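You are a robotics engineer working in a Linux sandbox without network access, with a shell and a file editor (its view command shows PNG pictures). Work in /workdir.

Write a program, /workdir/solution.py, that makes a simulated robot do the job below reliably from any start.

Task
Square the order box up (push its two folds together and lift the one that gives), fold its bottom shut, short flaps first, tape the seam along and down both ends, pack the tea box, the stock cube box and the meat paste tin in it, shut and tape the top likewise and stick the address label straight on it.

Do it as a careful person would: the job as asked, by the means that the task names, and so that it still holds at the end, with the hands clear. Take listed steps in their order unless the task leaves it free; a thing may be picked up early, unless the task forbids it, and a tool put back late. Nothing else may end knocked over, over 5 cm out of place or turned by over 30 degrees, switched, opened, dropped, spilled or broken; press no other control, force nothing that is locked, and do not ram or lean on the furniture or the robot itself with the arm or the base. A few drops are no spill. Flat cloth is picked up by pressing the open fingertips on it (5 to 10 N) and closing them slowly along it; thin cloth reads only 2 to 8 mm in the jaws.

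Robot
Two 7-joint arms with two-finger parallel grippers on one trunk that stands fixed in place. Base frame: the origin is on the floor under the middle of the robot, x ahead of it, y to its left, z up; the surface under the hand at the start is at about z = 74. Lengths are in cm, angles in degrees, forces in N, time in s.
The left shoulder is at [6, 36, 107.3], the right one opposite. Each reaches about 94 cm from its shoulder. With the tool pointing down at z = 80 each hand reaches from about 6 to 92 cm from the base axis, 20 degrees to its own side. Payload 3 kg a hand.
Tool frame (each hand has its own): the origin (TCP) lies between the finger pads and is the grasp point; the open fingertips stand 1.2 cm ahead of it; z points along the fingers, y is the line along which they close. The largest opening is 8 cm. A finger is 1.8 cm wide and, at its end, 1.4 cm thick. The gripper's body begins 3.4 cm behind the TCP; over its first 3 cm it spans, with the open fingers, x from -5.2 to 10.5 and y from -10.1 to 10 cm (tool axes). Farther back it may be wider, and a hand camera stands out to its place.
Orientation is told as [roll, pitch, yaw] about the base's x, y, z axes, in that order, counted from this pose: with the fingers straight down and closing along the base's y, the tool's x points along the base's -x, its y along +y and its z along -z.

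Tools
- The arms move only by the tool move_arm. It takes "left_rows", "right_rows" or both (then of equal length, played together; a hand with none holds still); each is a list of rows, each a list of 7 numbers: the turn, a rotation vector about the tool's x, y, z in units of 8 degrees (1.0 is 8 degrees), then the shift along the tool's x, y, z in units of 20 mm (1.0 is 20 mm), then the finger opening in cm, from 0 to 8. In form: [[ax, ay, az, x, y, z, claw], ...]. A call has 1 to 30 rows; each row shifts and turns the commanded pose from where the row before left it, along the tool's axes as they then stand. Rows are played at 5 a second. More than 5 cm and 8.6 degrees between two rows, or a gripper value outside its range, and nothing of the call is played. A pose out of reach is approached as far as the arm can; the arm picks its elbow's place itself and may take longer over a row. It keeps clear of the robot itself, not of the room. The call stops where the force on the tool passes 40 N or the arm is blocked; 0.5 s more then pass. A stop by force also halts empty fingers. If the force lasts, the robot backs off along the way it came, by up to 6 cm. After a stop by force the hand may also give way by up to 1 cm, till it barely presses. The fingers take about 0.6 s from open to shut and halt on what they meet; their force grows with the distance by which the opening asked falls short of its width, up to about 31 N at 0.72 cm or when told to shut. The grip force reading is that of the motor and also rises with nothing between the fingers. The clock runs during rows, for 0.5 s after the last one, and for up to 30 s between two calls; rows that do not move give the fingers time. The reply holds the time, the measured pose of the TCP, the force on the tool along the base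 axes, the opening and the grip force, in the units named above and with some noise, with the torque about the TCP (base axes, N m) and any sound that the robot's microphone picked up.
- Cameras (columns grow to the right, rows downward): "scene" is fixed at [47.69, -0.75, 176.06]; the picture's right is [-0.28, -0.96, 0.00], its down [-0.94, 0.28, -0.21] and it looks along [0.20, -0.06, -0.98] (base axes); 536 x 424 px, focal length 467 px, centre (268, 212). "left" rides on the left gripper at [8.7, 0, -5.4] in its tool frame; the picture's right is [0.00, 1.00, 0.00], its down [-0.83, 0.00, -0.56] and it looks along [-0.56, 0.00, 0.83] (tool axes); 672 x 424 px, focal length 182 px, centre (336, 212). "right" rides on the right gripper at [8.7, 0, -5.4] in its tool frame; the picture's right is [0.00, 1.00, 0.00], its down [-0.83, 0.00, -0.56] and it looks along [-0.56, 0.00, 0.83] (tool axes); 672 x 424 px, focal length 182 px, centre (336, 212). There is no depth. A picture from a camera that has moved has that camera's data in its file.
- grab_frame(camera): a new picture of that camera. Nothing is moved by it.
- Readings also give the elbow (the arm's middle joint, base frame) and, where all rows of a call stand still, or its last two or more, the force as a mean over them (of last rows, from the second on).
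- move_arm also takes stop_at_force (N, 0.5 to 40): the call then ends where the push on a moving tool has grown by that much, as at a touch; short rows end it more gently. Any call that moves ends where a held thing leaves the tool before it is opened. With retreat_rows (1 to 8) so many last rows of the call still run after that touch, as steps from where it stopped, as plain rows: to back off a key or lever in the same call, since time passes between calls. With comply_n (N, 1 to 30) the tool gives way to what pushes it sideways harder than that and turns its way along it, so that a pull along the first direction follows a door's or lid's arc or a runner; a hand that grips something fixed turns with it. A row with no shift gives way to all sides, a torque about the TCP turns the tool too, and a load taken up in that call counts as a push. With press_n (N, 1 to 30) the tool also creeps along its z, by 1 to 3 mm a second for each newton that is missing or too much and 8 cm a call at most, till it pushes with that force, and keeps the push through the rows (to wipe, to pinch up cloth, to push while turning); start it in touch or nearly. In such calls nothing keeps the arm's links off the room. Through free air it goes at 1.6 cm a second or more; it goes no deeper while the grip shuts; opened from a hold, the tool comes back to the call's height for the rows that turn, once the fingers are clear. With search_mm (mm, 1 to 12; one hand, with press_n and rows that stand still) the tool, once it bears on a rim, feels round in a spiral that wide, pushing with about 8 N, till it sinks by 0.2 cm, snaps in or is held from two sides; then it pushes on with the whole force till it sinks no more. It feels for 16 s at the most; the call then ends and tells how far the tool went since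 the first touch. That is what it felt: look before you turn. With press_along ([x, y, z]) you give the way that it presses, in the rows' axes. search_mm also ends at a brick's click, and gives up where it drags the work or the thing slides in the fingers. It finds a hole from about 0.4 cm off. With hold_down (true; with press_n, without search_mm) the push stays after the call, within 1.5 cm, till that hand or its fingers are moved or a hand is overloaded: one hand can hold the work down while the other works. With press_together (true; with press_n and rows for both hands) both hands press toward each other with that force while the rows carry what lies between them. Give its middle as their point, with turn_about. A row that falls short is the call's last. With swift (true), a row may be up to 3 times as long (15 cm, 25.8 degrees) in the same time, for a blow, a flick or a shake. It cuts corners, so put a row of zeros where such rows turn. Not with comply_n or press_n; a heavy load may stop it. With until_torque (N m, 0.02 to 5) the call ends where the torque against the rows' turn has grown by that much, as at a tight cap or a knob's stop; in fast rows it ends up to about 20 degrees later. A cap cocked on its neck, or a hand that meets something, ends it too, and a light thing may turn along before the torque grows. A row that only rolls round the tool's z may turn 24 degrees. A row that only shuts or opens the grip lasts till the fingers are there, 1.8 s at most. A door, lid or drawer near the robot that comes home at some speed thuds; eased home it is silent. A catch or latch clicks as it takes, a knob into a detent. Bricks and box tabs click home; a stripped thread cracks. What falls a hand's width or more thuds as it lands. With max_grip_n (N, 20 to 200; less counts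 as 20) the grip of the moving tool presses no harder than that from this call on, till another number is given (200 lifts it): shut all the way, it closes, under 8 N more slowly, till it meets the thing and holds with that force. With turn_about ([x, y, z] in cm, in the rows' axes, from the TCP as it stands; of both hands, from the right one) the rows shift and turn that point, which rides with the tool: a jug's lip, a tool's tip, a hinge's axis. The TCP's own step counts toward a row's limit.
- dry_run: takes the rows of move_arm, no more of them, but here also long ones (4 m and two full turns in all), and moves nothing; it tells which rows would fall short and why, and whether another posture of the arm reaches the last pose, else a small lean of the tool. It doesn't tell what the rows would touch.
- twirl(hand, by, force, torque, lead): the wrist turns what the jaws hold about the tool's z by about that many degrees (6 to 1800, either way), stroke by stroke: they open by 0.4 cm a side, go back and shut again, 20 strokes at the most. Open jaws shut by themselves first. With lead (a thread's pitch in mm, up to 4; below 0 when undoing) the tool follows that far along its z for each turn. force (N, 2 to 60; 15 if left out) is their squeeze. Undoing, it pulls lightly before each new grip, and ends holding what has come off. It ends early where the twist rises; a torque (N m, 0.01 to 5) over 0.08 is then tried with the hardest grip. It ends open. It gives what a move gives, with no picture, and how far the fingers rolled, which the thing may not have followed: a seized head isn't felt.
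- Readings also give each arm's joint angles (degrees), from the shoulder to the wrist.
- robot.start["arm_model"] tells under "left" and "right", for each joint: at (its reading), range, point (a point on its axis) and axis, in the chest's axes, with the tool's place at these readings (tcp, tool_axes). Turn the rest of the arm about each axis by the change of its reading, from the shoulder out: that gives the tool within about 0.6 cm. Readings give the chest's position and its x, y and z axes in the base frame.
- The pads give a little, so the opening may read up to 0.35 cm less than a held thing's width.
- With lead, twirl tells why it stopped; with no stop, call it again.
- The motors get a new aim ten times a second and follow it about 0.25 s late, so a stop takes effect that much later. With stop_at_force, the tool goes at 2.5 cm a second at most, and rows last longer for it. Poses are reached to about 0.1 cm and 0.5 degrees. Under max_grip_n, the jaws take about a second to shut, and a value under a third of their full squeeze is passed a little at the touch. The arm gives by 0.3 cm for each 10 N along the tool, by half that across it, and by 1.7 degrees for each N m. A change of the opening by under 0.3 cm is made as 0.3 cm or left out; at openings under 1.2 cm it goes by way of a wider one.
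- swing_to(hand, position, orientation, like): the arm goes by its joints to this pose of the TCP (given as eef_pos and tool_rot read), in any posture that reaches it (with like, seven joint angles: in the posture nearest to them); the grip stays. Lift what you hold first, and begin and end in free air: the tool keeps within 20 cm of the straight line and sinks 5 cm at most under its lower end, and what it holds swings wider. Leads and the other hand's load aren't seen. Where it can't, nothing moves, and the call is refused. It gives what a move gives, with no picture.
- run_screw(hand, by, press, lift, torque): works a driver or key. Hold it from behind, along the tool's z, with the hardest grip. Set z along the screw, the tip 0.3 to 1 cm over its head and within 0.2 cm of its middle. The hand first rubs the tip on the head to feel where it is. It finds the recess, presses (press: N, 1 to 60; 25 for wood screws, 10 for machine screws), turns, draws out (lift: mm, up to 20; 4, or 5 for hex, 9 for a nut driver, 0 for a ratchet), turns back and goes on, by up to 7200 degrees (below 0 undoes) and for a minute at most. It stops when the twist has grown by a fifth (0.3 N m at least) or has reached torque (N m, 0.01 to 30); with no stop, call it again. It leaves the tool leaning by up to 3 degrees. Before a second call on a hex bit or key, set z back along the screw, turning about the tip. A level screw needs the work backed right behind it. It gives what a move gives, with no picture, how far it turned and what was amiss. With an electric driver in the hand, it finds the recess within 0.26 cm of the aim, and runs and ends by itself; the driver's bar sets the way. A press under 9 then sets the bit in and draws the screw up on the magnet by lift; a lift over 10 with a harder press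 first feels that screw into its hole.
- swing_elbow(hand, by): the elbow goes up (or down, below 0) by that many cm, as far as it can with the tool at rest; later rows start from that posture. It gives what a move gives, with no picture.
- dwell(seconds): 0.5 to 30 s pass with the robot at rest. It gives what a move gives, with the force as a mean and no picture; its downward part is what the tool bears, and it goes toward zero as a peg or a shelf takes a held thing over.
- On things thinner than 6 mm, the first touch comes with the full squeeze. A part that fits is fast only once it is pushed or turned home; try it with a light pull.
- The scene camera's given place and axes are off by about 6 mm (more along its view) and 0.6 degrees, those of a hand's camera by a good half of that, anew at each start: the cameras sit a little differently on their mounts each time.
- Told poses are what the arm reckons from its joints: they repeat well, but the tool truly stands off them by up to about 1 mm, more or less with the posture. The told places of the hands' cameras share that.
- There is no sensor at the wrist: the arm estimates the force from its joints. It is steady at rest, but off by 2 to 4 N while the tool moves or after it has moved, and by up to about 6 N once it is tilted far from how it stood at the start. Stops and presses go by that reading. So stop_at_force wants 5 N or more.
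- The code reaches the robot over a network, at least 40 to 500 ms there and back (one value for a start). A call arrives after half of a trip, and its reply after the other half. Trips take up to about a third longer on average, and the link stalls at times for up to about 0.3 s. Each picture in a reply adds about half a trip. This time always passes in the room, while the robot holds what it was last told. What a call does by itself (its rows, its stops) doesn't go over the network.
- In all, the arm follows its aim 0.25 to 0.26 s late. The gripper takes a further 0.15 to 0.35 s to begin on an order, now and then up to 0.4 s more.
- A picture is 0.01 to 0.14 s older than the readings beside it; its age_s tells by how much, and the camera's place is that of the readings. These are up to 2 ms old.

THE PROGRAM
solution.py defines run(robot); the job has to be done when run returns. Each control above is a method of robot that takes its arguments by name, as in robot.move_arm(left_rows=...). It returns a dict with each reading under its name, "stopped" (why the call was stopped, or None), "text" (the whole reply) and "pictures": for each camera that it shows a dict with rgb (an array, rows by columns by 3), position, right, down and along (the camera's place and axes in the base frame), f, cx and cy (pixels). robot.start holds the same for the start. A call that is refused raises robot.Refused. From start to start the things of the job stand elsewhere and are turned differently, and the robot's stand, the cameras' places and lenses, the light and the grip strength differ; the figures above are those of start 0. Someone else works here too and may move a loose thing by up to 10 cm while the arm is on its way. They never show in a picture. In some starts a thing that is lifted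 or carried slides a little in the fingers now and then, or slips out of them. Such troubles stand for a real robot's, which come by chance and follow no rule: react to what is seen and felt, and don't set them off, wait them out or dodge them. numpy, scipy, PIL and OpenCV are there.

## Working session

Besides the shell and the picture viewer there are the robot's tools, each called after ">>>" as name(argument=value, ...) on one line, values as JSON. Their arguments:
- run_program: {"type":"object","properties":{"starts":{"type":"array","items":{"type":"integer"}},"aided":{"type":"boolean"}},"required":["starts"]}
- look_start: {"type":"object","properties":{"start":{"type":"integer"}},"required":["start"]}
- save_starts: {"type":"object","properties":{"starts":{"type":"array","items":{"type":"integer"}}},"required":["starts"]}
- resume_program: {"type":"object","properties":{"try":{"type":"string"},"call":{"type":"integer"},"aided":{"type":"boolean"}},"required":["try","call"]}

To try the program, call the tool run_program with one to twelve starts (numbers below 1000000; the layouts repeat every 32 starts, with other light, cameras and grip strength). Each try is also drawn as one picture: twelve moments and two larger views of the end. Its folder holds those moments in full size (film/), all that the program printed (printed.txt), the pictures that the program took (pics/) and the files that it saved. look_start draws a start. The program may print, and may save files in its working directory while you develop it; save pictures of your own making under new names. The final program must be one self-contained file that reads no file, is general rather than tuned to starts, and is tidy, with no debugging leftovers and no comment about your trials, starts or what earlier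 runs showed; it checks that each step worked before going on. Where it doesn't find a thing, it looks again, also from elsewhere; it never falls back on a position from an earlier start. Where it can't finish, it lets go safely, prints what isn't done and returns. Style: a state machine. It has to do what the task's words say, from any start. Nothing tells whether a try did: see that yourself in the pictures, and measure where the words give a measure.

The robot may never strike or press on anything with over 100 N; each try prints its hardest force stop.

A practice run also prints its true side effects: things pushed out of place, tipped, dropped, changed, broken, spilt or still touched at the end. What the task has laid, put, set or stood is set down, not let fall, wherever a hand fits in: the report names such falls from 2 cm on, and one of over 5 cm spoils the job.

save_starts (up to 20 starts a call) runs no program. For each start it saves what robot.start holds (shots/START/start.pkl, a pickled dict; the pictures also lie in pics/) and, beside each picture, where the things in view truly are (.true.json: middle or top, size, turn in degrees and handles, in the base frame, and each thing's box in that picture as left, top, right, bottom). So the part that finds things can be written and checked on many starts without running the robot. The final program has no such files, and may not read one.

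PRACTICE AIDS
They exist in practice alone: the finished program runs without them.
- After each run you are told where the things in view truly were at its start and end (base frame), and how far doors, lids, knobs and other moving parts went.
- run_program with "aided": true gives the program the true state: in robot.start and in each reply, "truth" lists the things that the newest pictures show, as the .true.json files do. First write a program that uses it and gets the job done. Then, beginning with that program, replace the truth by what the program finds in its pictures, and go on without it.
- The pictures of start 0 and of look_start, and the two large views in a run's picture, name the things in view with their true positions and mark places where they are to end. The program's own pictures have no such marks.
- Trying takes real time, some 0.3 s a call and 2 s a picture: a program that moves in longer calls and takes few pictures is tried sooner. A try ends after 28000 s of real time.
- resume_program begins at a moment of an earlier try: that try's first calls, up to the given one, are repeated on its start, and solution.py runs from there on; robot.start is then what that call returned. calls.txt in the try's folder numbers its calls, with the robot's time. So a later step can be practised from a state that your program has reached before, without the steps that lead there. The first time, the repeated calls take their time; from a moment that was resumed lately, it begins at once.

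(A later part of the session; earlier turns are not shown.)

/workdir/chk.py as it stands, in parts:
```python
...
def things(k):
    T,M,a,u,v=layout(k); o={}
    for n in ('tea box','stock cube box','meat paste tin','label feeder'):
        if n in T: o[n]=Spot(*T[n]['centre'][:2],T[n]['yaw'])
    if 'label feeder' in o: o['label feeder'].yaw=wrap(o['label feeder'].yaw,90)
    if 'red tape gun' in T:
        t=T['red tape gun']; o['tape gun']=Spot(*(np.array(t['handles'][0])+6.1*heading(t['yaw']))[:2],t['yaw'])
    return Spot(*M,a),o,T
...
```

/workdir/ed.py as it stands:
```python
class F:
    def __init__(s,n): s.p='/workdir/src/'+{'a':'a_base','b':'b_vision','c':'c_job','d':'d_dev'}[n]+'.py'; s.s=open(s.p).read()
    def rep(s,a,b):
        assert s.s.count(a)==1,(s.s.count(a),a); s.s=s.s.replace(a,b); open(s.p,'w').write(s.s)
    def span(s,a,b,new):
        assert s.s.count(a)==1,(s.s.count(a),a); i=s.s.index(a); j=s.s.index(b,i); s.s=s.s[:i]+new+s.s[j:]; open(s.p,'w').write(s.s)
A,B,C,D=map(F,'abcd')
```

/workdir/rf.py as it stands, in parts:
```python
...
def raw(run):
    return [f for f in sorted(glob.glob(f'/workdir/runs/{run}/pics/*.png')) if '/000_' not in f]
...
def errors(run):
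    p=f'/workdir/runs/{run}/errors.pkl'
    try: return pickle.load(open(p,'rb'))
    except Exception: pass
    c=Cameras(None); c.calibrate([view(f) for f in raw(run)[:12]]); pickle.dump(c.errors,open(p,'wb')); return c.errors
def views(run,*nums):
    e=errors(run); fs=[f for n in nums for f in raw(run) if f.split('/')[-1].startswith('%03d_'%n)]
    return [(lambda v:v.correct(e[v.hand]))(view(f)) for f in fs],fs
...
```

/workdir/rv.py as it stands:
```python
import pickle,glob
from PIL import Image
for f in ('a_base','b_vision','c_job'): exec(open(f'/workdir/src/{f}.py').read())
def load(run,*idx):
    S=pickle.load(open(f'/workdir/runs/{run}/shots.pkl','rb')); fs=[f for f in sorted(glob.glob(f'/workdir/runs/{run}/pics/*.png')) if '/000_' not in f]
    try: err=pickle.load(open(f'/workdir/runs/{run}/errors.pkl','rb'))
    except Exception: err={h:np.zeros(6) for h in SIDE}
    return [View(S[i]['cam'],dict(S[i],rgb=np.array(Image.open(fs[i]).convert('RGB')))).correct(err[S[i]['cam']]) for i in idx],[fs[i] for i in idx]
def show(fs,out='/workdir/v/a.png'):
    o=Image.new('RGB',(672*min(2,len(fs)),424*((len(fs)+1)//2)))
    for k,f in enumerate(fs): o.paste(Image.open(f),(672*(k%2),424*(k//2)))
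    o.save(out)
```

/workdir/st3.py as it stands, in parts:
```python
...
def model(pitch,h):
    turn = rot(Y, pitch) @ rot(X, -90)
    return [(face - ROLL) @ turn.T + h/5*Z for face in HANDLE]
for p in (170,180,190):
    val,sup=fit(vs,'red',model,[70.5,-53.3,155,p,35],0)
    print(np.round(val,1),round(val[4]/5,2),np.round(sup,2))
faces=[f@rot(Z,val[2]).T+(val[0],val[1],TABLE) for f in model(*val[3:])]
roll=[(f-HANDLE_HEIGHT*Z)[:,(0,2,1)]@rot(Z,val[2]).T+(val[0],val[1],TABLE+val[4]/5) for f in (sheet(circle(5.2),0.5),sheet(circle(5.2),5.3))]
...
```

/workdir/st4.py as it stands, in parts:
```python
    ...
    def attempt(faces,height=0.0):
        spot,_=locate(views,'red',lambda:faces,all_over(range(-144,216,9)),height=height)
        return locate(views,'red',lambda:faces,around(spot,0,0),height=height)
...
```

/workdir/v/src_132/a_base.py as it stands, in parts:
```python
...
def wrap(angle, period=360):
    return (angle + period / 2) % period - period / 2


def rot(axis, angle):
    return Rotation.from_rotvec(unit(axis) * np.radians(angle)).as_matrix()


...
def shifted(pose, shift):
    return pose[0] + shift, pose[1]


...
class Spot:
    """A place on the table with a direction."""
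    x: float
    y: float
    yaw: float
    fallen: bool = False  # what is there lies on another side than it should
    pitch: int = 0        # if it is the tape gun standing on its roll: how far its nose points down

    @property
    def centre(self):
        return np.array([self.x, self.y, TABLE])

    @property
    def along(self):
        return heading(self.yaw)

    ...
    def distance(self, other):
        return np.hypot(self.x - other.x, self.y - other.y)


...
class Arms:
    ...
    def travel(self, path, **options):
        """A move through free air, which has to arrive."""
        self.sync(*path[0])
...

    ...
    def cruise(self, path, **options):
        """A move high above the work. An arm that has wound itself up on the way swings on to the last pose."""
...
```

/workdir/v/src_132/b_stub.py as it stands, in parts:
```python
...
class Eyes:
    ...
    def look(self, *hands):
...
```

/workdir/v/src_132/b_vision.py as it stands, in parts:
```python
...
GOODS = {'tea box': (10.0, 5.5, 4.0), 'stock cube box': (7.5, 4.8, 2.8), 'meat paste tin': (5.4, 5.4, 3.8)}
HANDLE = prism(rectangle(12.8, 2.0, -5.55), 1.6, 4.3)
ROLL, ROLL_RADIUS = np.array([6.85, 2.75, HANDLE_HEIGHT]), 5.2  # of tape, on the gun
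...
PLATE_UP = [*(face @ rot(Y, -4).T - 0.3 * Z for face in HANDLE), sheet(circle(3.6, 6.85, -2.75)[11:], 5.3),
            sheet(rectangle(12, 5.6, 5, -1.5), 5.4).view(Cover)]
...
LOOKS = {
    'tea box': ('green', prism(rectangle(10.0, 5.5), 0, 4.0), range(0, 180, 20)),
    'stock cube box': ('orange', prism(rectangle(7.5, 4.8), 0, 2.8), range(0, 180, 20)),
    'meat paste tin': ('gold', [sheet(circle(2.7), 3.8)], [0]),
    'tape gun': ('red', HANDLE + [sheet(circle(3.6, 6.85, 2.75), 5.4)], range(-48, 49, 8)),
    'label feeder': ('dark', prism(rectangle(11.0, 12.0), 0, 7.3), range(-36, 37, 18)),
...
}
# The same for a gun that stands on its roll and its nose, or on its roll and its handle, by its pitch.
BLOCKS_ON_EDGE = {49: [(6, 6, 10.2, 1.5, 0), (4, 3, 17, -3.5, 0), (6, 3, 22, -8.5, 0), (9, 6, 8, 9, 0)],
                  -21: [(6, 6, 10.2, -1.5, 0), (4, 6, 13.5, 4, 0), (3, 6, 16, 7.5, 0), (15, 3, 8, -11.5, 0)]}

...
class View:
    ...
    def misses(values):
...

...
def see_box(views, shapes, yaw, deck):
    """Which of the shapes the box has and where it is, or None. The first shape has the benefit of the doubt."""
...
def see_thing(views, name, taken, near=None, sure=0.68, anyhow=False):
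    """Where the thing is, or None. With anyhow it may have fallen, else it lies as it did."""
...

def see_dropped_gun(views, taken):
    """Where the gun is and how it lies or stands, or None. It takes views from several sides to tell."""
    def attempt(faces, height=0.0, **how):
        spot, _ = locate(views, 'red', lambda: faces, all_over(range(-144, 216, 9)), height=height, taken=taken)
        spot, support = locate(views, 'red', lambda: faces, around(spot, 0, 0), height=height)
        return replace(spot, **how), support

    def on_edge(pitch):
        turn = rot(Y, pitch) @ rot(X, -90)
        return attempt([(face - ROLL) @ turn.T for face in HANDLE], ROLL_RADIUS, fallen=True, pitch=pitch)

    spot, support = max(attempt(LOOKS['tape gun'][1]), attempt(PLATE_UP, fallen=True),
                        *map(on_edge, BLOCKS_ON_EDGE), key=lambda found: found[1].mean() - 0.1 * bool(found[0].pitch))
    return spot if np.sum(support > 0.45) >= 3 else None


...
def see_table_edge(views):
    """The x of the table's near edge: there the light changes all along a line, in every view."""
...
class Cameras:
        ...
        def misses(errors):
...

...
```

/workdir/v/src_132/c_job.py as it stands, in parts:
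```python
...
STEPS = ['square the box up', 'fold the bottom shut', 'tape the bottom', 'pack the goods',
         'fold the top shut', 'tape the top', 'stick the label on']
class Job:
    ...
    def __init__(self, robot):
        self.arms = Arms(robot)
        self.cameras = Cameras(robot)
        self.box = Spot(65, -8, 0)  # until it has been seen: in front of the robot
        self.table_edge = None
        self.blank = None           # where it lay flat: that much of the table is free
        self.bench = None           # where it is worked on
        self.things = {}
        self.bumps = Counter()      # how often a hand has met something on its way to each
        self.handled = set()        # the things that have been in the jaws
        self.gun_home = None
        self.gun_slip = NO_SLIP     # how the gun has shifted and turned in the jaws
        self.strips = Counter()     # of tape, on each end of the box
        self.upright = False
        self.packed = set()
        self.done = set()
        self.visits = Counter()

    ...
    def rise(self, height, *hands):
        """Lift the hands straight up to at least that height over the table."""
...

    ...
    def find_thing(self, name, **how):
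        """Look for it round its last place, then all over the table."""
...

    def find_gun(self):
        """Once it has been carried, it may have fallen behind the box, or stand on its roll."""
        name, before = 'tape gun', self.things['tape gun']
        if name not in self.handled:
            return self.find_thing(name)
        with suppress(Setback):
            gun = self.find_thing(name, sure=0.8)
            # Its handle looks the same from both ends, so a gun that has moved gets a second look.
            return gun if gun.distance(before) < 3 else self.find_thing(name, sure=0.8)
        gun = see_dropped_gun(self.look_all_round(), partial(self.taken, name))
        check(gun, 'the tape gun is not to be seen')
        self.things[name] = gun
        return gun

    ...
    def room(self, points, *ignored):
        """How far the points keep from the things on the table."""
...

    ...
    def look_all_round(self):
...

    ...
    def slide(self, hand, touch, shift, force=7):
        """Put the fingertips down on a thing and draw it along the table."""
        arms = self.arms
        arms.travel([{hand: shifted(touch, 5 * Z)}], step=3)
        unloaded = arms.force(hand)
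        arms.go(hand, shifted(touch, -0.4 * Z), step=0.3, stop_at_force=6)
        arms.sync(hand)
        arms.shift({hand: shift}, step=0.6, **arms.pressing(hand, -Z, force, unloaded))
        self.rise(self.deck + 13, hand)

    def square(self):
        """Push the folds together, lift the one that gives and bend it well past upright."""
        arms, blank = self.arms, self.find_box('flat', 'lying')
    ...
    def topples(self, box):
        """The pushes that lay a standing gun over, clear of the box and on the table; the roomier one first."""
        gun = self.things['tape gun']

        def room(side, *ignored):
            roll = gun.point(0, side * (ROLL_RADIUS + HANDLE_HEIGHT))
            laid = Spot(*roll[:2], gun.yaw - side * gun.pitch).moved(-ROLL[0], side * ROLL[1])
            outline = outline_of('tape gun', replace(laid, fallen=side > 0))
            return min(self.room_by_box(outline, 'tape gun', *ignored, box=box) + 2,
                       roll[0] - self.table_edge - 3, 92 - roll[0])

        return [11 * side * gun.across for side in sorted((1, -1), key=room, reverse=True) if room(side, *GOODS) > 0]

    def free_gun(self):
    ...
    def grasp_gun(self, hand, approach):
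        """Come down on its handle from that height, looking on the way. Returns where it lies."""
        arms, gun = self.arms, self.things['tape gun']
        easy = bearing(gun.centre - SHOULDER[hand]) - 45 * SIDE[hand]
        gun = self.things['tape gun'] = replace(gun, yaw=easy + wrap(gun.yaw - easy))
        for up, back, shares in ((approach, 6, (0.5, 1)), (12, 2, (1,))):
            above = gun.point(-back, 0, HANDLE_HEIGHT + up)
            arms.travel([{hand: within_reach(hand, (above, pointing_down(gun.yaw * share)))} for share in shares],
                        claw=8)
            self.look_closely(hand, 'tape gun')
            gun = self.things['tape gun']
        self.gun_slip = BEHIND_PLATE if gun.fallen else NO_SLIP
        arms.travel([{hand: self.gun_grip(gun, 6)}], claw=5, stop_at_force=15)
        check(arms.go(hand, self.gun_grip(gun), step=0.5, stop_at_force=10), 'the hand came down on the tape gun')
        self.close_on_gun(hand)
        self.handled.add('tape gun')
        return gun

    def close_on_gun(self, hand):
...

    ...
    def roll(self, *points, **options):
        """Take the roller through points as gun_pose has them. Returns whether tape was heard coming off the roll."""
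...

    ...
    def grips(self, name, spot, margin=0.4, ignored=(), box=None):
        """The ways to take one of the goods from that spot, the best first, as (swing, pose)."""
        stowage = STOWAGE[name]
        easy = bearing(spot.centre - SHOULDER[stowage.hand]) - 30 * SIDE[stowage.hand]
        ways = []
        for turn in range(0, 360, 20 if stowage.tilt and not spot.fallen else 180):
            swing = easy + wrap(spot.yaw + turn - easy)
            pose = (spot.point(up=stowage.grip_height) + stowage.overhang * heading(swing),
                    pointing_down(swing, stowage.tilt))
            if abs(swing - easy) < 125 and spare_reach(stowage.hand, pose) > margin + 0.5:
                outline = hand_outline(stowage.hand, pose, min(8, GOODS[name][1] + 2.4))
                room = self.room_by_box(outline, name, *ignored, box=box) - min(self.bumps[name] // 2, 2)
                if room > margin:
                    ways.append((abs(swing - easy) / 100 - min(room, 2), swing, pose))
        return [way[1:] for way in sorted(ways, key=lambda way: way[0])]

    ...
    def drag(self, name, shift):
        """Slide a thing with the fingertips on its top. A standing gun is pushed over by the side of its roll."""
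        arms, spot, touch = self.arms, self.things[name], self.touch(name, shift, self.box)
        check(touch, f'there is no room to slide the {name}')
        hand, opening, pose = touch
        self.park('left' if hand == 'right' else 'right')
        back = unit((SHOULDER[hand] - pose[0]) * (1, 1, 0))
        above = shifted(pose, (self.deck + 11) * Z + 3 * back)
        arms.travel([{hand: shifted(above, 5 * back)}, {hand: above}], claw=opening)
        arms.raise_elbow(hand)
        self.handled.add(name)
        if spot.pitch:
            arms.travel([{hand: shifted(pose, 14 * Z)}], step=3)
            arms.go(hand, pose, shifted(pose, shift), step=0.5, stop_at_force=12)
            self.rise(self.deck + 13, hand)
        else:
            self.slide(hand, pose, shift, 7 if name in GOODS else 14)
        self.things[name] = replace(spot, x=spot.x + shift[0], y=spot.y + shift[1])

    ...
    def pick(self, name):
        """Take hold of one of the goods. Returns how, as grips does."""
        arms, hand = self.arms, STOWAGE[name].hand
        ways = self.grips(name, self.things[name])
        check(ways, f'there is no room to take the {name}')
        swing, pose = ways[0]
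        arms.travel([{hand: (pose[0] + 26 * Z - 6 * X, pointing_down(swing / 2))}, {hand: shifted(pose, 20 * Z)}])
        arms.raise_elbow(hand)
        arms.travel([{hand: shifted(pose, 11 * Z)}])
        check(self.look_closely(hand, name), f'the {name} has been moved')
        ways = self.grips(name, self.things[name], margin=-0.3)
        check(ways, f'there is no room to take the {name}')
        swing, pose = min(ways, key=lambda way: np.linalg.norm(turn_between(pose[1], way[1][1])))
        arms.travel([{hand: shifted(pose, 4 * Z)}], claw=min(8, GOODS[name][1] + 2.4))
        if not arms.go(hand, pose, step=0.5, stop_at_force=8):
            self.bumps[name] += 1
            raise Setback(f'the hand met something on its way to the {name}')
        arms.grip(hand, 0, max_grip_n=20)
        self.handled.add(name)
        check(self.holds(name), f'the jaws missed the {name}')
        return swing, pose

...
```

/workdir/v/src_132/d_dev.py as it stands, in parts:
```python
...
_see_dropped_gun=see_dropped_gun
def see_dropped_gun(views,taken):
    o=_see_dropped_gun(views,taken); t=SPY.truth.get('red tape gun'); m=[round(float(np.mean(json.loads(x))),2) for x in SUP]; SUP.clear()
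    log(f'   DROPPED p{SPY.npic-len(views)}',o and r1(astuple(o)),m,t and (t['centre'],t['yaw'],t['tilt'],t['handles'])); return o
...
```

```bash
cd /workdir; python - <<'E'
from ed import *
A.rep("    pitch: int = 0        # if it is the tape gun standing on its roll: how far its nose points down",
      "    pitch: int = 0        # if it is the tape gun standing on edge: how far it has tipped nose first over its roll")
B.rep("""# The same for a gun that stands on its roll and its nose, or on its roll and its handle, by its pitch.
BLOCKS_ON_EDGE = {49: [(6, 6, 10.2, 1.5, 0), (4, 3, 17, -3.5, 0), (6, 3, 22, -8.5, 0), (9, 6, 8, 9, 0)],
                  -21: [(6, 6, 10.2, -1.5, 0), (4, 6, 13.5, 4, 0), (3, 6, 16, 7.5, 0), (15, 3, 8, -11.5, 0)]}""",
"""# The same for a gun on edge, by its pitch: on its roll and nose, on its roll and handle, or with its roll on top.
BLOCKS_ON_EDGE = {49: [(6, 6, 10.4, 1.5, 0), (4, 3, 17, -3.5, 0), (6, 3, 22, -8.5, 0), (9, 6, 8, 9, 0)],
                  -21: [(6, 6, 10.4, -1.5, 0), (4, 6, 13.5, 4, 0), (3, 6, 16, 7.5, 0), (15, 3, 8, -11.5, 0)],
                  186: [(6, 6, 11.3, 0, 0), (9, 6, 8, -7.5, 0), (16, 3, 5, 11, 0)]}""")
B.rep('''def see_dropped_gun(views, taken):
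    """Where the gun is and how it lies or stands, or None. It takes views from several sides to tell."""''',
'''def see_dropped_gun(views, taken, likely_flat):
    """Where the gun is and how it lies or stands, or None. It takes views from several sides to tell."""''')
B.rep("""        turn = rot(Y, pitch) @ rot(X, -90)
        return attempt([(face - ROLL) @ turn.T for face in HANDLE], ROLL_RADIUS, fallen=True, pitch=pitch)

    spot, support = max(attempt(LOOKS['tape gun'][1]), attempt(PLATE_UP, fallen=True),
                        *map(on_edge, BLOCKS_ON_EDGE), key=lambda found: found[1].mean() - 0.1 * bool(found[0].pitch))
""","""        turn, axle = rot(Y, pitch) @ rot(X, -90), BLOCKS_ON_EDGE[pitch][0][2] - ROLL_RADIUS
        return attempt([(face - ROLL) @ turn.T for face in HANDLE], axle, fallen=True, pitch=pitch)

    spot, support = max(attempt(LOOKS['tape gun'][1]), attempt(PLATE_UP, fallen=True), *map(on_edge, BLOCKS_ON_EDGE),
                        key=lambda found: found[1].mean() + 0.1 * (likely_flat and not found[0].pitch))
""")
C.rep('''        """Once it has been carried, it may have fallen behind the box, or stand on its roll."""''',
      '''        """Once it has been carried, it may have fallen behind the box, or stand on edge."""''')
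C.rep("""        with suppress(Setback):
            gun = self.find_thing(name, sure=0.8)
            # Its handle looks the same from both ends, so a gun that has moved gets a second look.
            return gun if gun.distance(before) < 3 else self.find_thing(name, sure=0.8)
        gun = see_dropped_gun(self.look_all_round(), partial(self.taken, name))
""","""        likely_flat = self.misses[name] < 2
        if likely_flat:
            with suppress(Setback):
                gun = self.find_thing(name, sure=0.8)
                # Its handle looks the same from both ends, so a gun that has moved gets a second look.
                return gun if gun.distance(before) < 3 else self.find_thing(name, sure=0.8)
        gun = see_dropped_gun(self.look_all_round(), partial(self.taken, name), likely_flat)
""")
C.rep("        self.bumps = Counter()      # how often a hand has met something on its way to each",
      "        self.misses = Counter()     # how often a hand has gone for each in vain")
C.rep("min(self.bumps[name] // 2, 2)","min(self.misses[name] // 2, 2)")
C.rep("            self.bumps[name] += 1\n","            self.misses[name] += 1\n")
C.rep("""        gun = self.things['tape gun'] = replace(gun, yaw=easy + wrap(gun.yaw - easy))
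""","""        gun = self.things['tape gun'] = replace(gun, yaw=easy + wrap(gun.yaw - easy))
        self.misses['tape gun'] += 1
""")
C.rep("""        self.close_on_gun(hand)
        self.handled.add('tape gun')
""","""        self.close_on_gun(hand)
        self.misses['tape gun'] = 0
        self.handled.add('tape gun')
""")
C.rep("""            self.rise(self.deck + 13, hand)
        else:
            self.slide(""","""            self.rise(self.deck + 13, hand)
            self.misses[name] = 0
        else:
            self.slide(""")
D.rep("""def see_dropped_gun(views,taken):
    o=_see_dropped_gun(views,taken);""","""def see_dropped_gun(views,taken,lf):
    o=_see_dropped_gun(views,taken,lf);""")
E
grep -n "bumps" src/*.py mk.py; cat mk.py; sed -n 108,174p src/d_dev.py
```

```text
src/d_dev.py:157:    if B: B["job"]["bumps"]=Counter(B["job"].get("bumps",{}))
import sys,argparse,base64,glob,os
p=argparse.ArgumentParser(); p.add_argument('-r',nargs=2); p.add_argument('--stop',default=''); p.add_argument('--final',action='store_true'); p.add_argument('--see',action='store_true'); p.add_argument('--go',action='store_true'); p.add_argument('-j',action='store_true'); p.add_argument('-e')
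a=p.parse_args(); S='/workdir/src/'
vis='b_vision.py' if os.path.exists(S+'b_vision.py') else 'b_stub.py'
s=''.join(open(S+f).read() for f in ('a_base.py',vis,'c_job.py'))
if not a.final:
    R=''
    if a.r:
        d="/workdir/runs/"+a.r[0]; R=base64.b64encode(open(f'{d}/state_{a.r[1]}.pkl','rb').read()).decode(); print(d,a.r[1])
    s+=f"\nRESUME={R!r}; STOP={a.stop.split(',')!r}; TRUE={not a.see}; HALT={not a.go}; JOINTS={a.j}\n"+open(S+'d_dev.py').read()
    if a.e: s+=open(a.e).read()
open('/workdir/solution.py','w').write(s); compile(s,'solution.py','exec')
def in_hand(job,hand,name,tag):
    spy=job.arms.robot
    if not spy.truth or not TRUE: return
    job.cameras.look(hand); _tag([0],'held:'+tag); t=spy.truth.get(name); p,R=job.arms.pose(hand)
    if t: log(f'   HELD p{spy.npic-1}',tag,r1((np.array(t['centre'])-p)@R),[r1((np.array(h)-p)@R) for h in t.get('handles',[])],t['yaw'],t['tilt'])
_move=Arms.move
def move(s,path,*a,**k):
    ok=_move(s,path,*a,**k)
    if not ok and not s.reading['stopped']:
        for h in path[-1]:
            miss=np.linalg.norm(s.pose(h)[0]-path[-1][h][0])
            if miss>1:
                t=s.robot.r.dry_run(**{h+'_rows':s.rows(h,[path[-1][h]])})['text']; s.robot.n+=1
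                log(f'   SHORT {h} by {miss:.1f} q',np.round(s.reading[h+'_joint angles']).astype(int).tolist(),'elbow',r1(s.reading[h+'_elbow'],0),t[:300].replace('\n',' | '))
    return ok
Arms.move=move
class DevJob(Job):
    def step(s,state):
        spy=s.arms.robot
        d={k:v for k,v in s.__dict__.items() if k not in('arms','cameras')}
        e=dict(errors=s.cameras.errors)
        blob=plain(dict(state=state,job=d,eyes=e,claw=s.arms.claw,aim=s.arms.aim,reading={k:v for k,v in s.arms.reading.items() if k not in('pictures','truth','arm_model')},truth=spy.truth,n=spy.n))
        pickle.dump(blob,open(f'state_{spy.n}.pkl','wb'))
        log(f'== {state} call {spy.n} t{spy.clock:.0f}')
        if state in STOP and s.started: raise SystemExit
        s.started=True
        try: return super().step(state)
        except Setback as e:
            log('SETBACK',e)
            if HALT: print('SETBACK',state,e); raise SystemExit
            raise
    def hold_edge(s):
        in_hand(s,'right','red tape gun','gun mid'); super().hold_edge()
    def run_tape(s):
        super().run_tape(); in_hand(s,'right','red tape gun','gun done')
    def stow(s,name,entry,goal):
        in_hand(s,STOWAGE[name].hand,name,name); super().stow(name,entry,goal)
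    def calibrate(s):
        o=super().calibrate(); pickle.dump(s.cameras.errors,open('errors.pkl','wb')); log('   CAL',s.table_edge,[r1(e,2) for e in s.cameras.errors.values()]); return o
def plain(x):
    if isinstance(x,Spot): return ('Spot',x.x,x.y,x.yaw,x.fallen,x.pitch)
    if isinstance(x,dict): return {k:plain(v) for k,v in x.items()}
    return x
def unplain(x):
    if isinstance(x,tuple) and len(x) in(4,5,6) and isinstance(x[0],str) and x[0]=='Spot': return Spot(*x[1:])
    if isinstance(x,dict): return {k:unplain(v) for k,v in x.items()}
    return x
def run(robot):
    B=unplain(pickle.loads(base64.b64decode(RESUME))) if RESUME else None
    if B: B["job"]["bumps"]=Counter(B["job"].get("bumps",{}))
    if B: B["job"]["visits"]=Counter(B["job"].get("visits",{})); B['state']={'label':'take_label'}.get(B['state'],B['state'])
    if B: B["job"]["strips"]=Counter(B["job"].get("strips",{}))
    if B and B["job"].get("blank"): B["job"].setdefault("table_edge",B["job"]["blank"].x-19)
    if B: B["job"].setdefault("handled",{'tape gun'} if B["job"]["gun_home"] else set())
    spy=Spy(robot,B['n'] if B else 0)
    if B: spy.start=B['reading']; spy.truth={**B['truth'],**spy.truth}
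    job=DevJob(spy)
    globals()['SPY']=spy
    if B:
        job.__dict__.update(B['job']); job.cameras.__dict__.update(B['eyes']); job.arms.claw=B['claw']; job.arms.aim=B['aim']
    job.started=False
    try:
        if 'experiment' in globals(): experiment(job,spy)
        else: job.run(*([B['state']] if B else []))
    except SystemExit: pass
    except Exception: print(traceback.format_exc()[-900:])
    log('END',spy.state())
```

```bash
cd /workdir; python - <<'E'
from ed import *
C.rep("""            self.rise(self.deck + 13, hand)
            self.misses[name] = 0
""","""            self.rise(self.deck + 13, hand)
""")
C.rep("""                return gun if gun.distance(before) < 3 else self.find_thing(name, sure=0.8)
""","""                return gun if gun.distance(before) < 3 else self.find_thing(name, sure=0.8)
        else:
            self.misses[name] = 0
""")
D.rep('''B["job"]["bumps"]=Counter(B["job"].get("bumps",{}))''','''B["job"]["misses"]=Counter(B["job"].get("misses",B["job"].get("bumps",{})))''')
E
cat e.py | head -30; ls runs/116_start224/; sed -n 1,45p src/d_dev.py | cut -c1-200
```

```text
def experiment(job,spy):
    job.find_box('long flaps ajar')
    pickle.dump(job.cameras.errors,open('errors.pkl','wb'))
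    job.look_all_round()
calls.txt
film
film.png
pics
printed.txt
solution.py

# ================= development harness =================
import pickle, json, base64, traceback, sys
def astuple(s): return (s.x,s.y,s.yaw)+((s.pitch or 1,) if s.fallen else ())
LOG=open('log.txt','w')
def log(*a): print(*a,file=LOG,flush=True)
def r1(v,n=1): return str(np.round(np.asarray(v,float),n).tolist()).replace(', ',',')
class Spy:
    def __init__(s,r,n=0):
        s.r=r; s.start=r.start; s.Refused=r.Refused; s.n=n; s.truth={}; s.npic=0; s.last=None; s.shots=[]; s.note(r.start); s.clock=r.start.get('clock',0); s.tag=''; s.held=s.start['left_wrist_force']
    def note(s,o):
        for x in o.get('truth') or []: s.truth[x['name']]=x
    def __getattr__(s,k):
        f=getattr(s.r,k)
        def g(**kw):
            s.n+=1; o=f(**kw); s.note(o)
            if 'left_eef_pos' in o: s.last={a:b for a,b in o.items() if a.endswith(('eef_pos','tool_rot','width'))}
            s.clock=o.get('clock',s.clock)
            if k=='move_arm':
                t=f"{s.n} t{s.clock:.0f}"
                for h in SIDE:
                    if h+'_rows' in kw: t+=f" {h[0]}{r1(np.array(o[h+'_eef_pos'])-[0,0,74])} F{np.round(o[h+'_wrist_force']).astype(int).tolist()} w{o[h+'_width']:.2f}{' g%.0f'%o[h+'_grasp_force'] if 
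                if 'left_rows' not in kw and s.held: t+=f" L{np.round(o['left_wrist_force']).astype(int).tolist()}".replace(', ',',')
                if 'left_rows' in kw: s.held=o['left_wrist_force'][2]>10
                ex=[l for l in o['text'].split('\n') if not l.startswith(('left','right','chest','clock','stop'))]
                st=o['stopped'] or ''
                log(t,'TOUCH' if 'changed by as much' in st else st[:200],' | '.join(ex)[:200])
            elif k=='grab_frame':
                p=o['pictures'][kw['camera']]; s.npic+=1
                s.shots.append(dict(n=s.n,cam=kw['camera'],tag=s.tag,truth=o.get('truth'),known=dict(s.truth),last=s.last,**{a:np.array(p[a]) for a in ('position','right','down','along','f','cx','cy')
                pickle.dump(s.shots,open('shots.pkl','wb'))
            elif k in('swing_to','swing_elbow'): log(s.n,'swing',kw['hand'],np.round(o[kw['hand']+'_joint angles']).astype(int).tolist())
            elif k=='dry_run': log(s.n,'dry',o['text'][:150])
            return o
        return g
    def state(s):
        o=''
        for n,t in sorted(s.truth.items()):
            if 'now' in t and abs(t['now'])>1.5 and n not in('order box back wall','order box right wall'): o+=''.join(w[0] for w in n.split()[2:])+f"{t['now']:.0f} "
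        t=s.truth.get('order box')
        return o+str(t and (t['centre'],t['yaw'],t['tilt']))
def true_box(T,shape,near):
    t=T['order box']; c=np.array(t['centre'])
    if shape=='flat':
        a=t['yaw']+90; return Spot(*(c-8.5*heading(a+90))[:2],a)
```

```bash
cd /workdir; python - <<'E'
from rf import *
run='132_start251'
e=errors(run)
edge=see_table_edge(views(run,*[int(f.split('/')[-1][:3]) for f in raw(run)[:12]])[0])
open('e.py','w').write(f'''
def experiment(job,spy):
    job.cameras.errors={{h:np.array(v) for h,v in { {h:v.tolist() for h,v in e.items()} }.items()}}
    job.table_edge={edge}; job.blank=Spot(66,-10,18); job.bench=Spot(62,-8.5,-12); job.box=Spot(62,-8.5,-12)
    job.gun_home=Spot(74.4,-58.6,14); job.things={{'tape gun':job.gun_home,'label feeder':Spot(85.4,19.4,34)}}
    job.handled={{'tape gun',*GOODS}}; job.packed=set(GOODS); job.upright=True; job.done=set(STEPS[:5]); job.strips['bottom']=1
    job.run('tape')
''')
print(edge, see_thing(views(run,362,363)[0],'tape gun',lambda s:False), see_box(views(run,365,366)[0],['long flaps ajar'],-12,10.64))
E
python mk.py --go --see -j -e e.py
```

```text
49.75 Spot(x=np.float64(74.37112767501019), y=np.float64(-58.621966485376376), yaw=np.float64(12.34890537370819), fallen=False, pitch=0) ('long flaps ajar', Spot(x=np.float64(61.976740042476315), y=np.float64(-8.505745916904873), yaw=np.float64(-12.429560132165761), fallen=False, pitch=0))
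```

>>> resume_program(try="132_start251", call=336, aided=true)

```text
start 251: the program ran to its end; ended at 1311 s after 378 calls; force stops 0; side effects: none; picture: runs/133_start251/film.png
truly, at the start (base frame, cm): order box middle [63.4, -2.1, 74.2], turned -72.0 degrees; tea box middle [70.0, 24.3, 76.0], turned -80.0 degrees; order box inside top [59.2, -3.5, 82.8], turned -72.0 degrees; stock cube box middle [81.2, -36.1, 75.4], turned -80.0 degrees; meat paste tin middle [64.6, -36.1, 75.9], turned -168.0 degrees; address label middle [83.2, 17.9, 81.5], turned -56.0 degrees; order box back bottom flap middle [59.7, -21.2, 75.2], turned to 0.0 degrees (shut 90.0, open 0.0); order box back wall middle [68.6, -18.3, 75.2], turned to 178.0 degrees (shut 90.0, open 0.0); order box left wall middle [62.3, 1.2, 74.9], turned to 2.0 degrees (shut 90.0, open 0.0); order box left top flap middle [70.9, 4.0, 74.9], turned to 0.0 degrees (shut 90.0, open 0.0); order box left bottom flap middle [53.8, -1.5, 74.9], turned to 0.0 degrees (shut 90.0, open 0.0); order box back top flap middle [77.5, -15.4, 75.2], turned to 0.0 degrees (shut 90.0, open 0.0); order box front top flap middle [72.3, 0.8, 74.2], turned to 0.0 degrees (shut 90.0, open 0.0); order box front bottom flap middle [54.5, -5.0, 74.2], turned to 0.0 degrees (shut 90.0, open 0.0); label feeder middle [85.4, 19.4, 77.7], turned -56.0 degrees; red tape gun middle [77.0, -56.1, 76.9], turned 14.0 degrees
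truly, at the end (base frame, cm): order box middle [60.1, -17.0, 79.2], turned 168.0 degrees; tea box middle [63.2, -11.6, 76.6], turned -102.0 degrees; address label middle [83.2, 17.9, 81.5], turned -56.0 degrees; red tape gun middle [69.3, -58.1, 78.6], turned -40.0 degrees; tin case middle [107.5, -55.0, 80.5], turned -93.0 degrees
truly, parts that move: order box back bottom flap turns from 90 (shut) to 0 (open) degrees: 0 at the start, 0 to 90.4 on the way, 90 at the end; order box back wall turns from 90 (shut) to 0 (open) degrees: 178 at the start, 47.5 to 178 on the way, 91.3 at the end; order box left wall turns from 90 (shut) to 0 (open) degrees: 2 at the start, 2 to 132.5 on the way, 88.7 at the end; order box left top flap turns from 90 (shut) to 0 (open) degrees: 0 at the start, 0 to 172 on the way, 98.6 at the end; order box left bottom flap turns from 90 (shut) to 0 (open) degrees: 0 at the start, 0 to 157.6 on the way, 89.8 at the end; order box back top flap turns from 90 (shut) to 0 (open) degrees: 0 at the start, -0.1 to 88.7 on the way, 43.8 at the end; order box front top flap turns from 90 (shut) to 0 (open) degrees: 0 at the start, -1.1 to 89.7 on the way, 44.5 at the end; order box front bottom flap turns from 90 (shut) to 0 (open) degrees: 0 at the start, 0 to 90.3 on the way, 90 at the end
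tape: the tape gun did not lie where the right hand could take it
tape: the tape gun is not where it was
tape: the tape gun is not where it was
tape: the tape gun did not lie where the right hand could take it
tape: the tape gun did not lie where the right hand could take it
tape: the tape gun is not where it was
tape: the tape gun is not where it was
tape: the tape gun did not lie where the right hand could take it
tape: the tape gun did not lie where the right hand could take it
tape: the tape gun is not where it was
tape: the tape gun is not where it was
tape: the tape gun did not lie where the right hand could take it
Not done: tape the top, stick the label on, put the tape gun back
```

```bash
cd /workdir; grep -v "THING" runs/133_start251/log.txt | grep -B9 -A12 "DROPPED" | cut -c1-200 | awk '/DROPPED/{c=12} c>0{print; c--}' | head -64
```

```text
   DROPPED p12 [71.0,-53.4,155.0,186.0] [0.19, 0.18, 0.21, 0.21, 0.07, 0.09, 0.29, 0.28, 0.36, 0.36] ([67.8, -52.0, 78.6], -25.0, 90, [[59.5, -48.2, 75.8]])
37 t673 l[49.0,13.5,38.9] F[-1,0,1] w8.00[-0.3,-20.0,-0.1] q[-31,-39,54,137,31,52,5] r[49.2,-30.5,38.8] F[-2,-1,-1] w7.97[0.5,-19.6,0.0] q[-30,-39,34,146,28,50,-13]  
   things label[0.95,0.6]err[0.1,0.3,89.8]
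   BOX p24 long flaps ajar -> long flaps ajar[62.0,-8.4,-12.5] [0.86,0.88][0.58,0.4][0.5,0.74] err[0.2,0.1,-0.4] bbf90 btf44 fbf90 ftf44 lbf90 ltf99 lw89 rtf88 ([60.1, -17.0, 79.2], 168.0, 90)
40 t678 l[42.0,57.9,40.0] F[0,-1,0] w8.00[0.0,-0.1,-0.1] q[-47,-25,14,134,6,71,-37]  
41 t683 r[65.2,-58.2,32.2] F[-1,-1,-1] w1.04[10.2,-0.2,-109.7] q[-74,17,58,109,-19,52,102]  
42 swing right [-64, 14, 47, 110, -13, 51, 98]
43 t685 r[68.2,-59.2,24.5] F[-1,0,0] w1.04[9.6,0.2,-109.7] q[-57,26,40,106,-22,46,103]  
44 t692 r[68.5,-58.2,10.5] F[-1,-1,-2] w1.04[9.6,0.2,-109.7] q[-46,38,27,108,-30,31,109]  
45 t696 r[72.8,-49.2,10.5] F[-1,-2,0] w1.04[9.6,0.2,-109.7] q[-22,37,11,104,-15,31,109]  
46 t698 r[72.8,-49.1,23.6] F[-2,-2,-1] w1.04[10.0,0.2,-109.6] q[-23,24,13,103,-10,44,105]  
SETBACK the tape gun did not lie where the right hand could take it
   DROPPED p52 [73.5,-45.2,180.0,186.0] [0.18, 0.18, 0.2, 0.2, 0.05, 0.06, 0.24, 0.24, 0.39, 0.38] ([69.9, -45.2, 78.6], 1.0, 90, [[60.8, -45.2, 75.8]])
115 t803 l[49.0,13.5,39.0] F[0,-1,1] w8.00[0.2,-20.3,-0.3] q[-110,27,144,137,-35,53,53] r[49.0,-30.5,39.0] F[-1,-2,0] w8.00[0.4,-19.9,0.0] q[-34,-42,38,146,32,52,-16]  
116 swing left [6, -24, 23, 138, 0, 46, 28]
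   things label[0.95,0.6]err[0.1,0.3,89.9]
   BOX p64 long flaps ajar -> long flaps ajar[62.0,-8.4,-12.3] [0.9,0.91][0.55,0.42][0.47,0.81] err[0.2,0.1,-0.2] bbf90 btf44 fbf90 ftf44 lbf90 ltf99 lw89 rtf88 ([60.1, -17.0, 79.2], 168.0, 90)
119 t812 l[41.9,57.9,40.2] F[-2,-2,2] w8.00[-0.2,-0.2,-0.1] q[-9,-26,-20,134,-9,72,-24]  
120 t815 r[70.2,-40.2,32.2] F[-2,-1,-1] w1.00[9.8,0.1,-93.1] q[-124,-28,111,106,32,57,69]  
121 swing right [-135, -19, 126, 107, 20, 53, 76]
122 t817 r[73.1,-40.6,24.5] F[-2,-1,0] w1.00[10.0,0.1,-93.1] q[-140,-32,130,104,32,49,70]  
123 t824 r[73.1,-41.4,10.6] F[0,0,-2] w1.00[10.0,0.1,-93.1] q[-142,-49,132,103,54,42,56]  
124 t828 r[73.2,-51.5,10.7] F[-1,-1,-1] w1.00[9.9,0.1,-93.1] q[-150,-53,130,98,58,46,47]  
125 t830 r[73.1,-51.5,23.7] F[-1,0,-2] w1.00[9.9,0.1,-93.1] q[-144,-42,120,98,47,56,53]  
   DROPPED p78 [71.7,-55.4,150.4,186.0] [0.16, 0.17, 0.17, 0.19, 0.07, 0.07, 0.24, 0.25, 0.33, 0.33] ([68.6, -53.7, 78.6], -29.0, 90, [[60.7, -49.2, 75.8]])
165 t910 l[49.1,13.6,38.9] F[-2,0,0] w8.00[-0.1,-19.7,0.0] q[-20,-32,45,138,19,48,14] r[49.0,-30.5,39.0] F[0,-2,0] w8.00[0.1,-20.1,0.2] q[-132,41,144,146,-35,53,34]  
166 swing right [8, -33, 0, 148, -4, 45, 11]
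   things label[0.95,0.69]err[0.1,0.3,89.9]
   BOX p90 long flaps ajar -> long flaps ajar[62.0,-8.5,-12.2] [0.93,0.89][0.54,0.43][0.49,0.75] err[0.2,0.0,-0.1] bbf90 btf44 fbf90 ftf44 lbf90 ltf99 lw89 rtf88 ([60.1, -17.0, 79.2], 168.0, 90)
169 t920 l[42.0,57.9,40.0] F[0,0,1] w8.00[0.0,-0.2,-0.1] q[-34,-25,2,134,1,71,-32]  
170 t924 r[65.7,-59.8,32.1] F[-2,0,-1] w1.00[9.9,0.0,-111.0] q[-18,12,-4,107,1,51,88]  
171 swing right [-18, 12, -4, 108, 1, 51, 88]
172 t926 r[68.4,-60.9,24.5] F[-2,0,0] w1.00[10.0,0.0,-110.9] q[-18,22,-4,105,2,43,88]  
173 t933 r[68.8,-60.0,10.6] F[-1,0,0] w1.00[10.0,0.0,-110.9] q[-17,35,-4,107,4,28,87]  
174 t937 r[73.7,-51.4,10.6] F[-1,-1,0] w1.00[10.0,0.0,-110.9] q[-8,38,-5,102,3,31,97]  
175 t938 r[73.6,-51.4,23.7] F[0,-1,-2] w1.00[10.0,0.0,-110.9] q[-8,26,-5,100,1,44,98]  
   DROPPED p117 [74.7,-47.5,175.2,186.0] [0.24, 0.25, 0.22, 0.22, 0.09, 0.08, 0.22, 0.24, 0.37, 0.37] ([71.1, -47.3, 78.6], -5.0, 90, [[62.1, -46.5, 75.8]])
242 t1040 l[48.9,13.5,39.1] F[-3,0,2] w8.00[0.3,-20.3,-0.2] q[-104,29,140,136,-38,55,56] r[49.0,-30.5,39.1] F[-2,0,0] w7.96[0.0,-20.0,0.2] q[-8,-34,15,148,9,46,0]  
243 swing left [5, -24, 23, 138, 0, 46, 28]
   things label[0.95,0.62]err[0.1,0.3,89.6]
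   BOX p129 long flaps ajar -> long flaps ajar[61.9,-8.5,-12.6] [0.9,0.9][0.54,0.4][0.49,0.69] err[0.2,-0.0,-0.5] bbf90 btf44 fbf90 ftf44 lbf90 ltf99 lw89 rtf88 ([60.1, -17.0, 79.2], 168.0, 90)
246 t1050 l[42.1,57.9,40.1] F[0,-1,2] w8.00[0.3,-0.1,-0.3] q[-9,-26,-19,134,-9,72,-24]  
247 t1054 r[71.8,-42.6,32.1] F[-1,-1,0] w1.04[9.8,0.1,-95.1] q[-26,16,23,103,-8,53,94]  
248 swing right [-26, 16, 23, 103, -8, 52, 94]
249 t1056 r[74.9,-42.9,24.5] F[-1,0,0] w1.04[10.0,0.1,-95.1] q[-26,27,23,100,-13,46,97]  
250 t1062 r[74.7,-43.9,10.5] F[-1,1,-1] w1.04[10.0,0.1,-95.0] q[-23,39,18,102,-19,32,100]  
251 t1067 r[73.8,-53.8,10.5] F[0,0,-1] w1.04[9.9,0.1,-95.1] q[-32,41,18,99,-17,33,90]  
252 t1068 r[73.8,-53.8,23.6] F[-1,0,-1] w1.04[9.9,0.1,-95.0] q[-35,29,23,98,-12,46,87]  
   DROPPED p143 [72.0,-57.7,145.7,186.0] [0.16, 0.17, 0.19, 0.19, 0.07, 0.08, 0.26, 0.26, 0.33, 0.33] ([69.1, -55.7, 78.6], -34.0, 90, [[61.6, -50.6, 75.8]])
292 t1152 l[49.0,13.5,39.0] F[-2,-1,1] w8.00[-0.2,-19.8,0.1] q[-20,-32,45,138,19,48,14] r[49.0,-30.5,39.0] F[-2,-2,1] w8.00[-0.3,-19.7,-0.3] q[-131,41,144,146,-36,54,35]  
293 swing right [8, -33, 0, 148, -4, 45, 10]
   things label[0.95,0.67]err[0.1,0.3,89.8]
   BOX p155 long flaps ajar -> long flaps ajar[62.0,-8.5,-12.3] [0.93,0.89][0.54,0.42][0.49,0.67] err[0.2,0.0,-0.3] bbf90 btf44 fbf90 ftf44 lbf90 ltf99 lw89 rtf88 ([60.1, -17.0, 79.2], 168.0, 90)
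296 t1163 l[42.0,58.1,40.2] F[-2,-2,0] w8.00[0.2,-0.1,-0.3] q[-34,-24,2,133,1,71,-32]  
297 t1167 r[65.6,-61.7,32.0] F[-2,-1,0] w0.99[9.8,0.3,-112.6] q[-20,13,-4,106,2,51,88]  
298 swing right [-20, 13, -4, 106, 2, 51, 88]
299 t1169 r[68.4,-62.9,24.5] F[-1,0,1] w0.99[10.0,0.0,-112.6] q[-19,23,-4,103,2,44,88]  
300 t1175 r[68.8,-62.2,10.5] F[0,-2,1] w0.99[10.0,-0.1,-112.6] q[-19,36,-4,105,5,29,87]  
301 t1180 r[74.5,-53.9,10.5] F[-1,-1,0] w0.99[10.0,-0.1,-112.6] q[-10,40,-5,98,3,32,96]  
302 t1181 r[74.5,-53.9,23.5] F[0,-1,-2] w0.99[10.0,-0.1,-112.6] q[-10,28,-5,96,1,46,98]  
   DROPPED p179 [75.6,-50.2,169.9,186.0] [0.18, 0.18, 0.22, 0.22, 0.05, 0.05, 0.21, 0.22, 0.36, 0.36] ([72.1, -49.6, 78.6], -10.0, 90, [[63.1, -48.1, 75.8]])
365 t1279 l[49.1,13.5,39.0] F[-2,0,1] w8.00[-0.2,-20.1,0.0] q[-105,29,140,136,-37,54,55] r[49.2,-30.6,39.0] F[-1,0,0] w7.99[0.4,-19.9,0.0] q[-9,-34,15,148,10,46,0]  
366 swing left [6, -24, 23, 138, 0, 46, 28]
   things label[0.95,0.63]err[0.1,0.3,89.7]
```

View /workdir/runs/133_start251/film.png

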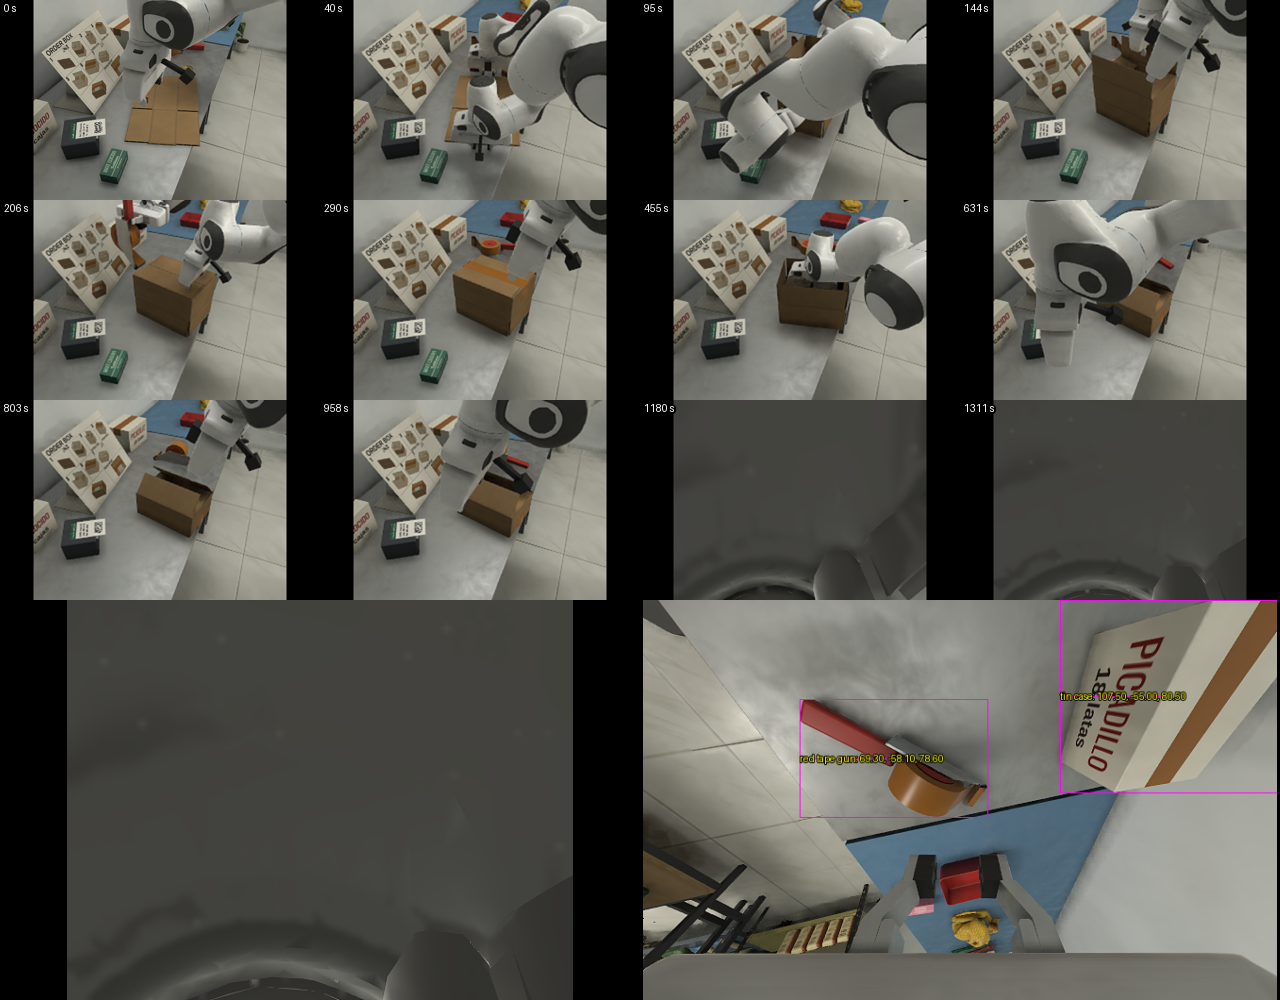

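```bash
cd /workdir; python - <<'E'
from ed import *
C.rep('''        """The pushes that lay a standing gun over, clear of the box and on the table; the roomier one first."""
''','''        """The pushes that lay a standing gun over, clear of the box and on the table; the roomier one first.

        They rise, because a level push may only slide it along.
        """
''')
C.rep("""        return [11 * side * gun.across for side in sorted((1, -1), key=room, reverse=True) if room(side, *GOODS) > 0]
""","""        return [11 * side * gun.across + 5.5 * Z for side in sorted((1, -1), key=room, reverse=True)
                if room(side, *GOODS) > 0]
""")
C.rep("arms.travel([{hand: shifted(above, 5 * back)}, {hand: above}], claw=opening)","arms.cruise([{hand: shifted(above, 5 * back)}, {hand: above}], claw=opening)")
E
cp e.py e251.py; python mk.py --go --see -j -e e251.py
```

```text
(no output)
```

>>> resume_program(try="132_start251", call=336, aided=true)

```text
start 251: the program ran to its end; ended at 1363 s after 402 calls; force stops 0; side effects: none; picture: runs/134_start251/film.png
truly, at the start (base frame, cm): order box middle [63.4, -2.1, 74.2], turned -72.0 degrees; tea box middle [70.0, 24.3, 76.0], turned -80.0 degrees; order box inside top [59.2, -3.5, 82.8], turned -72.0 degrees; stock cube box middle [81.2, -36.1, 75.4], turned -80.0 degrees; meat paste tin middle [64.6, -36.1, 75.9], turned -168.0 degrees; address label middle [83.2, 17.9, 81.5], turned -56.0 degrees; order box back bottom flap middle [59.7, -21.2, 75.2], turned to 0.0 degrees (shut 90.0, open 0.0); order box back wall middle [68.6, -18.3, 75.2], turned to 178.0 degrees (shut 90.0, open 0.0); order box left wall middle [62.3, 1.2, 74.9], turned to 2.0 degrees (shut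 90.0, open 0.0); order box left top flap middle [70.9, 4.0, 74.9], turned to 0.0 degrees (shut 90.0, open 0.0); order box left bottom flap middle [53.8, -1.5, 74.9], turned to 0.0 degrees (shut 90.0, open 0.0); order box back top flap middle [77.5, -15.4, 75.2], turned to 0.0 degrees (shut 90.0, open 0.0); order box front top flap middle [72.3, 0.8, 74.2], turned to 0.0 degrees (shut 90.0, open 0.0); order box front bottom flap middle [54.5, -5.0, 74.2], turned to 0.0 degrees (shut 90.0, open 0.0); label feeder middle [85.4, 19.4, 77.7], turned -56.0 degrees; red tape gun middle [77.0, -56.1, 76.9], turned 14.0 degrees
truly, at the end (base frame, cm): order box middle [60.1, -17.0, 79.2], turned 168.0 degrees; tea box middle [63.2, -11.6, 76.6], turned -102.0 degrees; address label middle [83.2, 17.9, 81.5], turned -56.0 degrees; red tape gun middle [68.1, -58.2, 78.6], turned -42.0 degrees; tin case middle [107.5, -55.0, 80.5], turned -93.0 degrees
truly, parts that move: order box back bottom flap turns from 90 (shut) to 0 (open) degrees: 0 at the start, 0 to 90 on the way, 90 at the end; order box back wall turns from 90 (shut) to 0 (open) degrees: 178 at the start, 91.3 to 178 on the way, 91.3 at the end; order box left wall turns from 90 (shut) to 0 (open) degrees: 2 at the start, 2 to 88.7 on the way, 88.7 at the end; order box left top flap turns from 90 (shut) to 0 (open) degrees: 0 at the start, 0 to 98.6 on the way, 98.6 at the end; order box left bottom flap turns from 90 (shut) to 0 (open) degrees: 0 at the start, 0 to 89.8 on the way, 89.8 at the end; order box back top flap turns from 90 (shut) to 0 (open) degrees: 0 at the start, 0 to 43.8 on the way, 43.8 at the end; order box front top flap turns from 90 (shut) to 0 (open) degrees: 0 at the start, 0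 to 44.5 on the way, 44.5 at the end; order box front bottom flap turns from 90 (shut) to 0 (open) degrees: 0 at the start, 0 to 90 on the way, 90 at the end
tape: the tape gun did not lie where the right hand could take it
tape: the tape gun is not where it was
tape: the tape gun is not where it was
tape: the tape gun did not lie where the right hand could take it
tape: the tape gun did not lie where the right hand could take it
tape: the tape gun is not where it was
tape: the tape gun is not where it was
tape: the tape gun did not lie where the right hand could take it
tape: the tape gun did not lie where the right hand could take it
tape: the tape gun is not where it was
tape: the tape gun is not where it was
tape: the tape gun did not lie where the right hand could take it
Not done: tape the top, stick the label on, put the tape gun back
```

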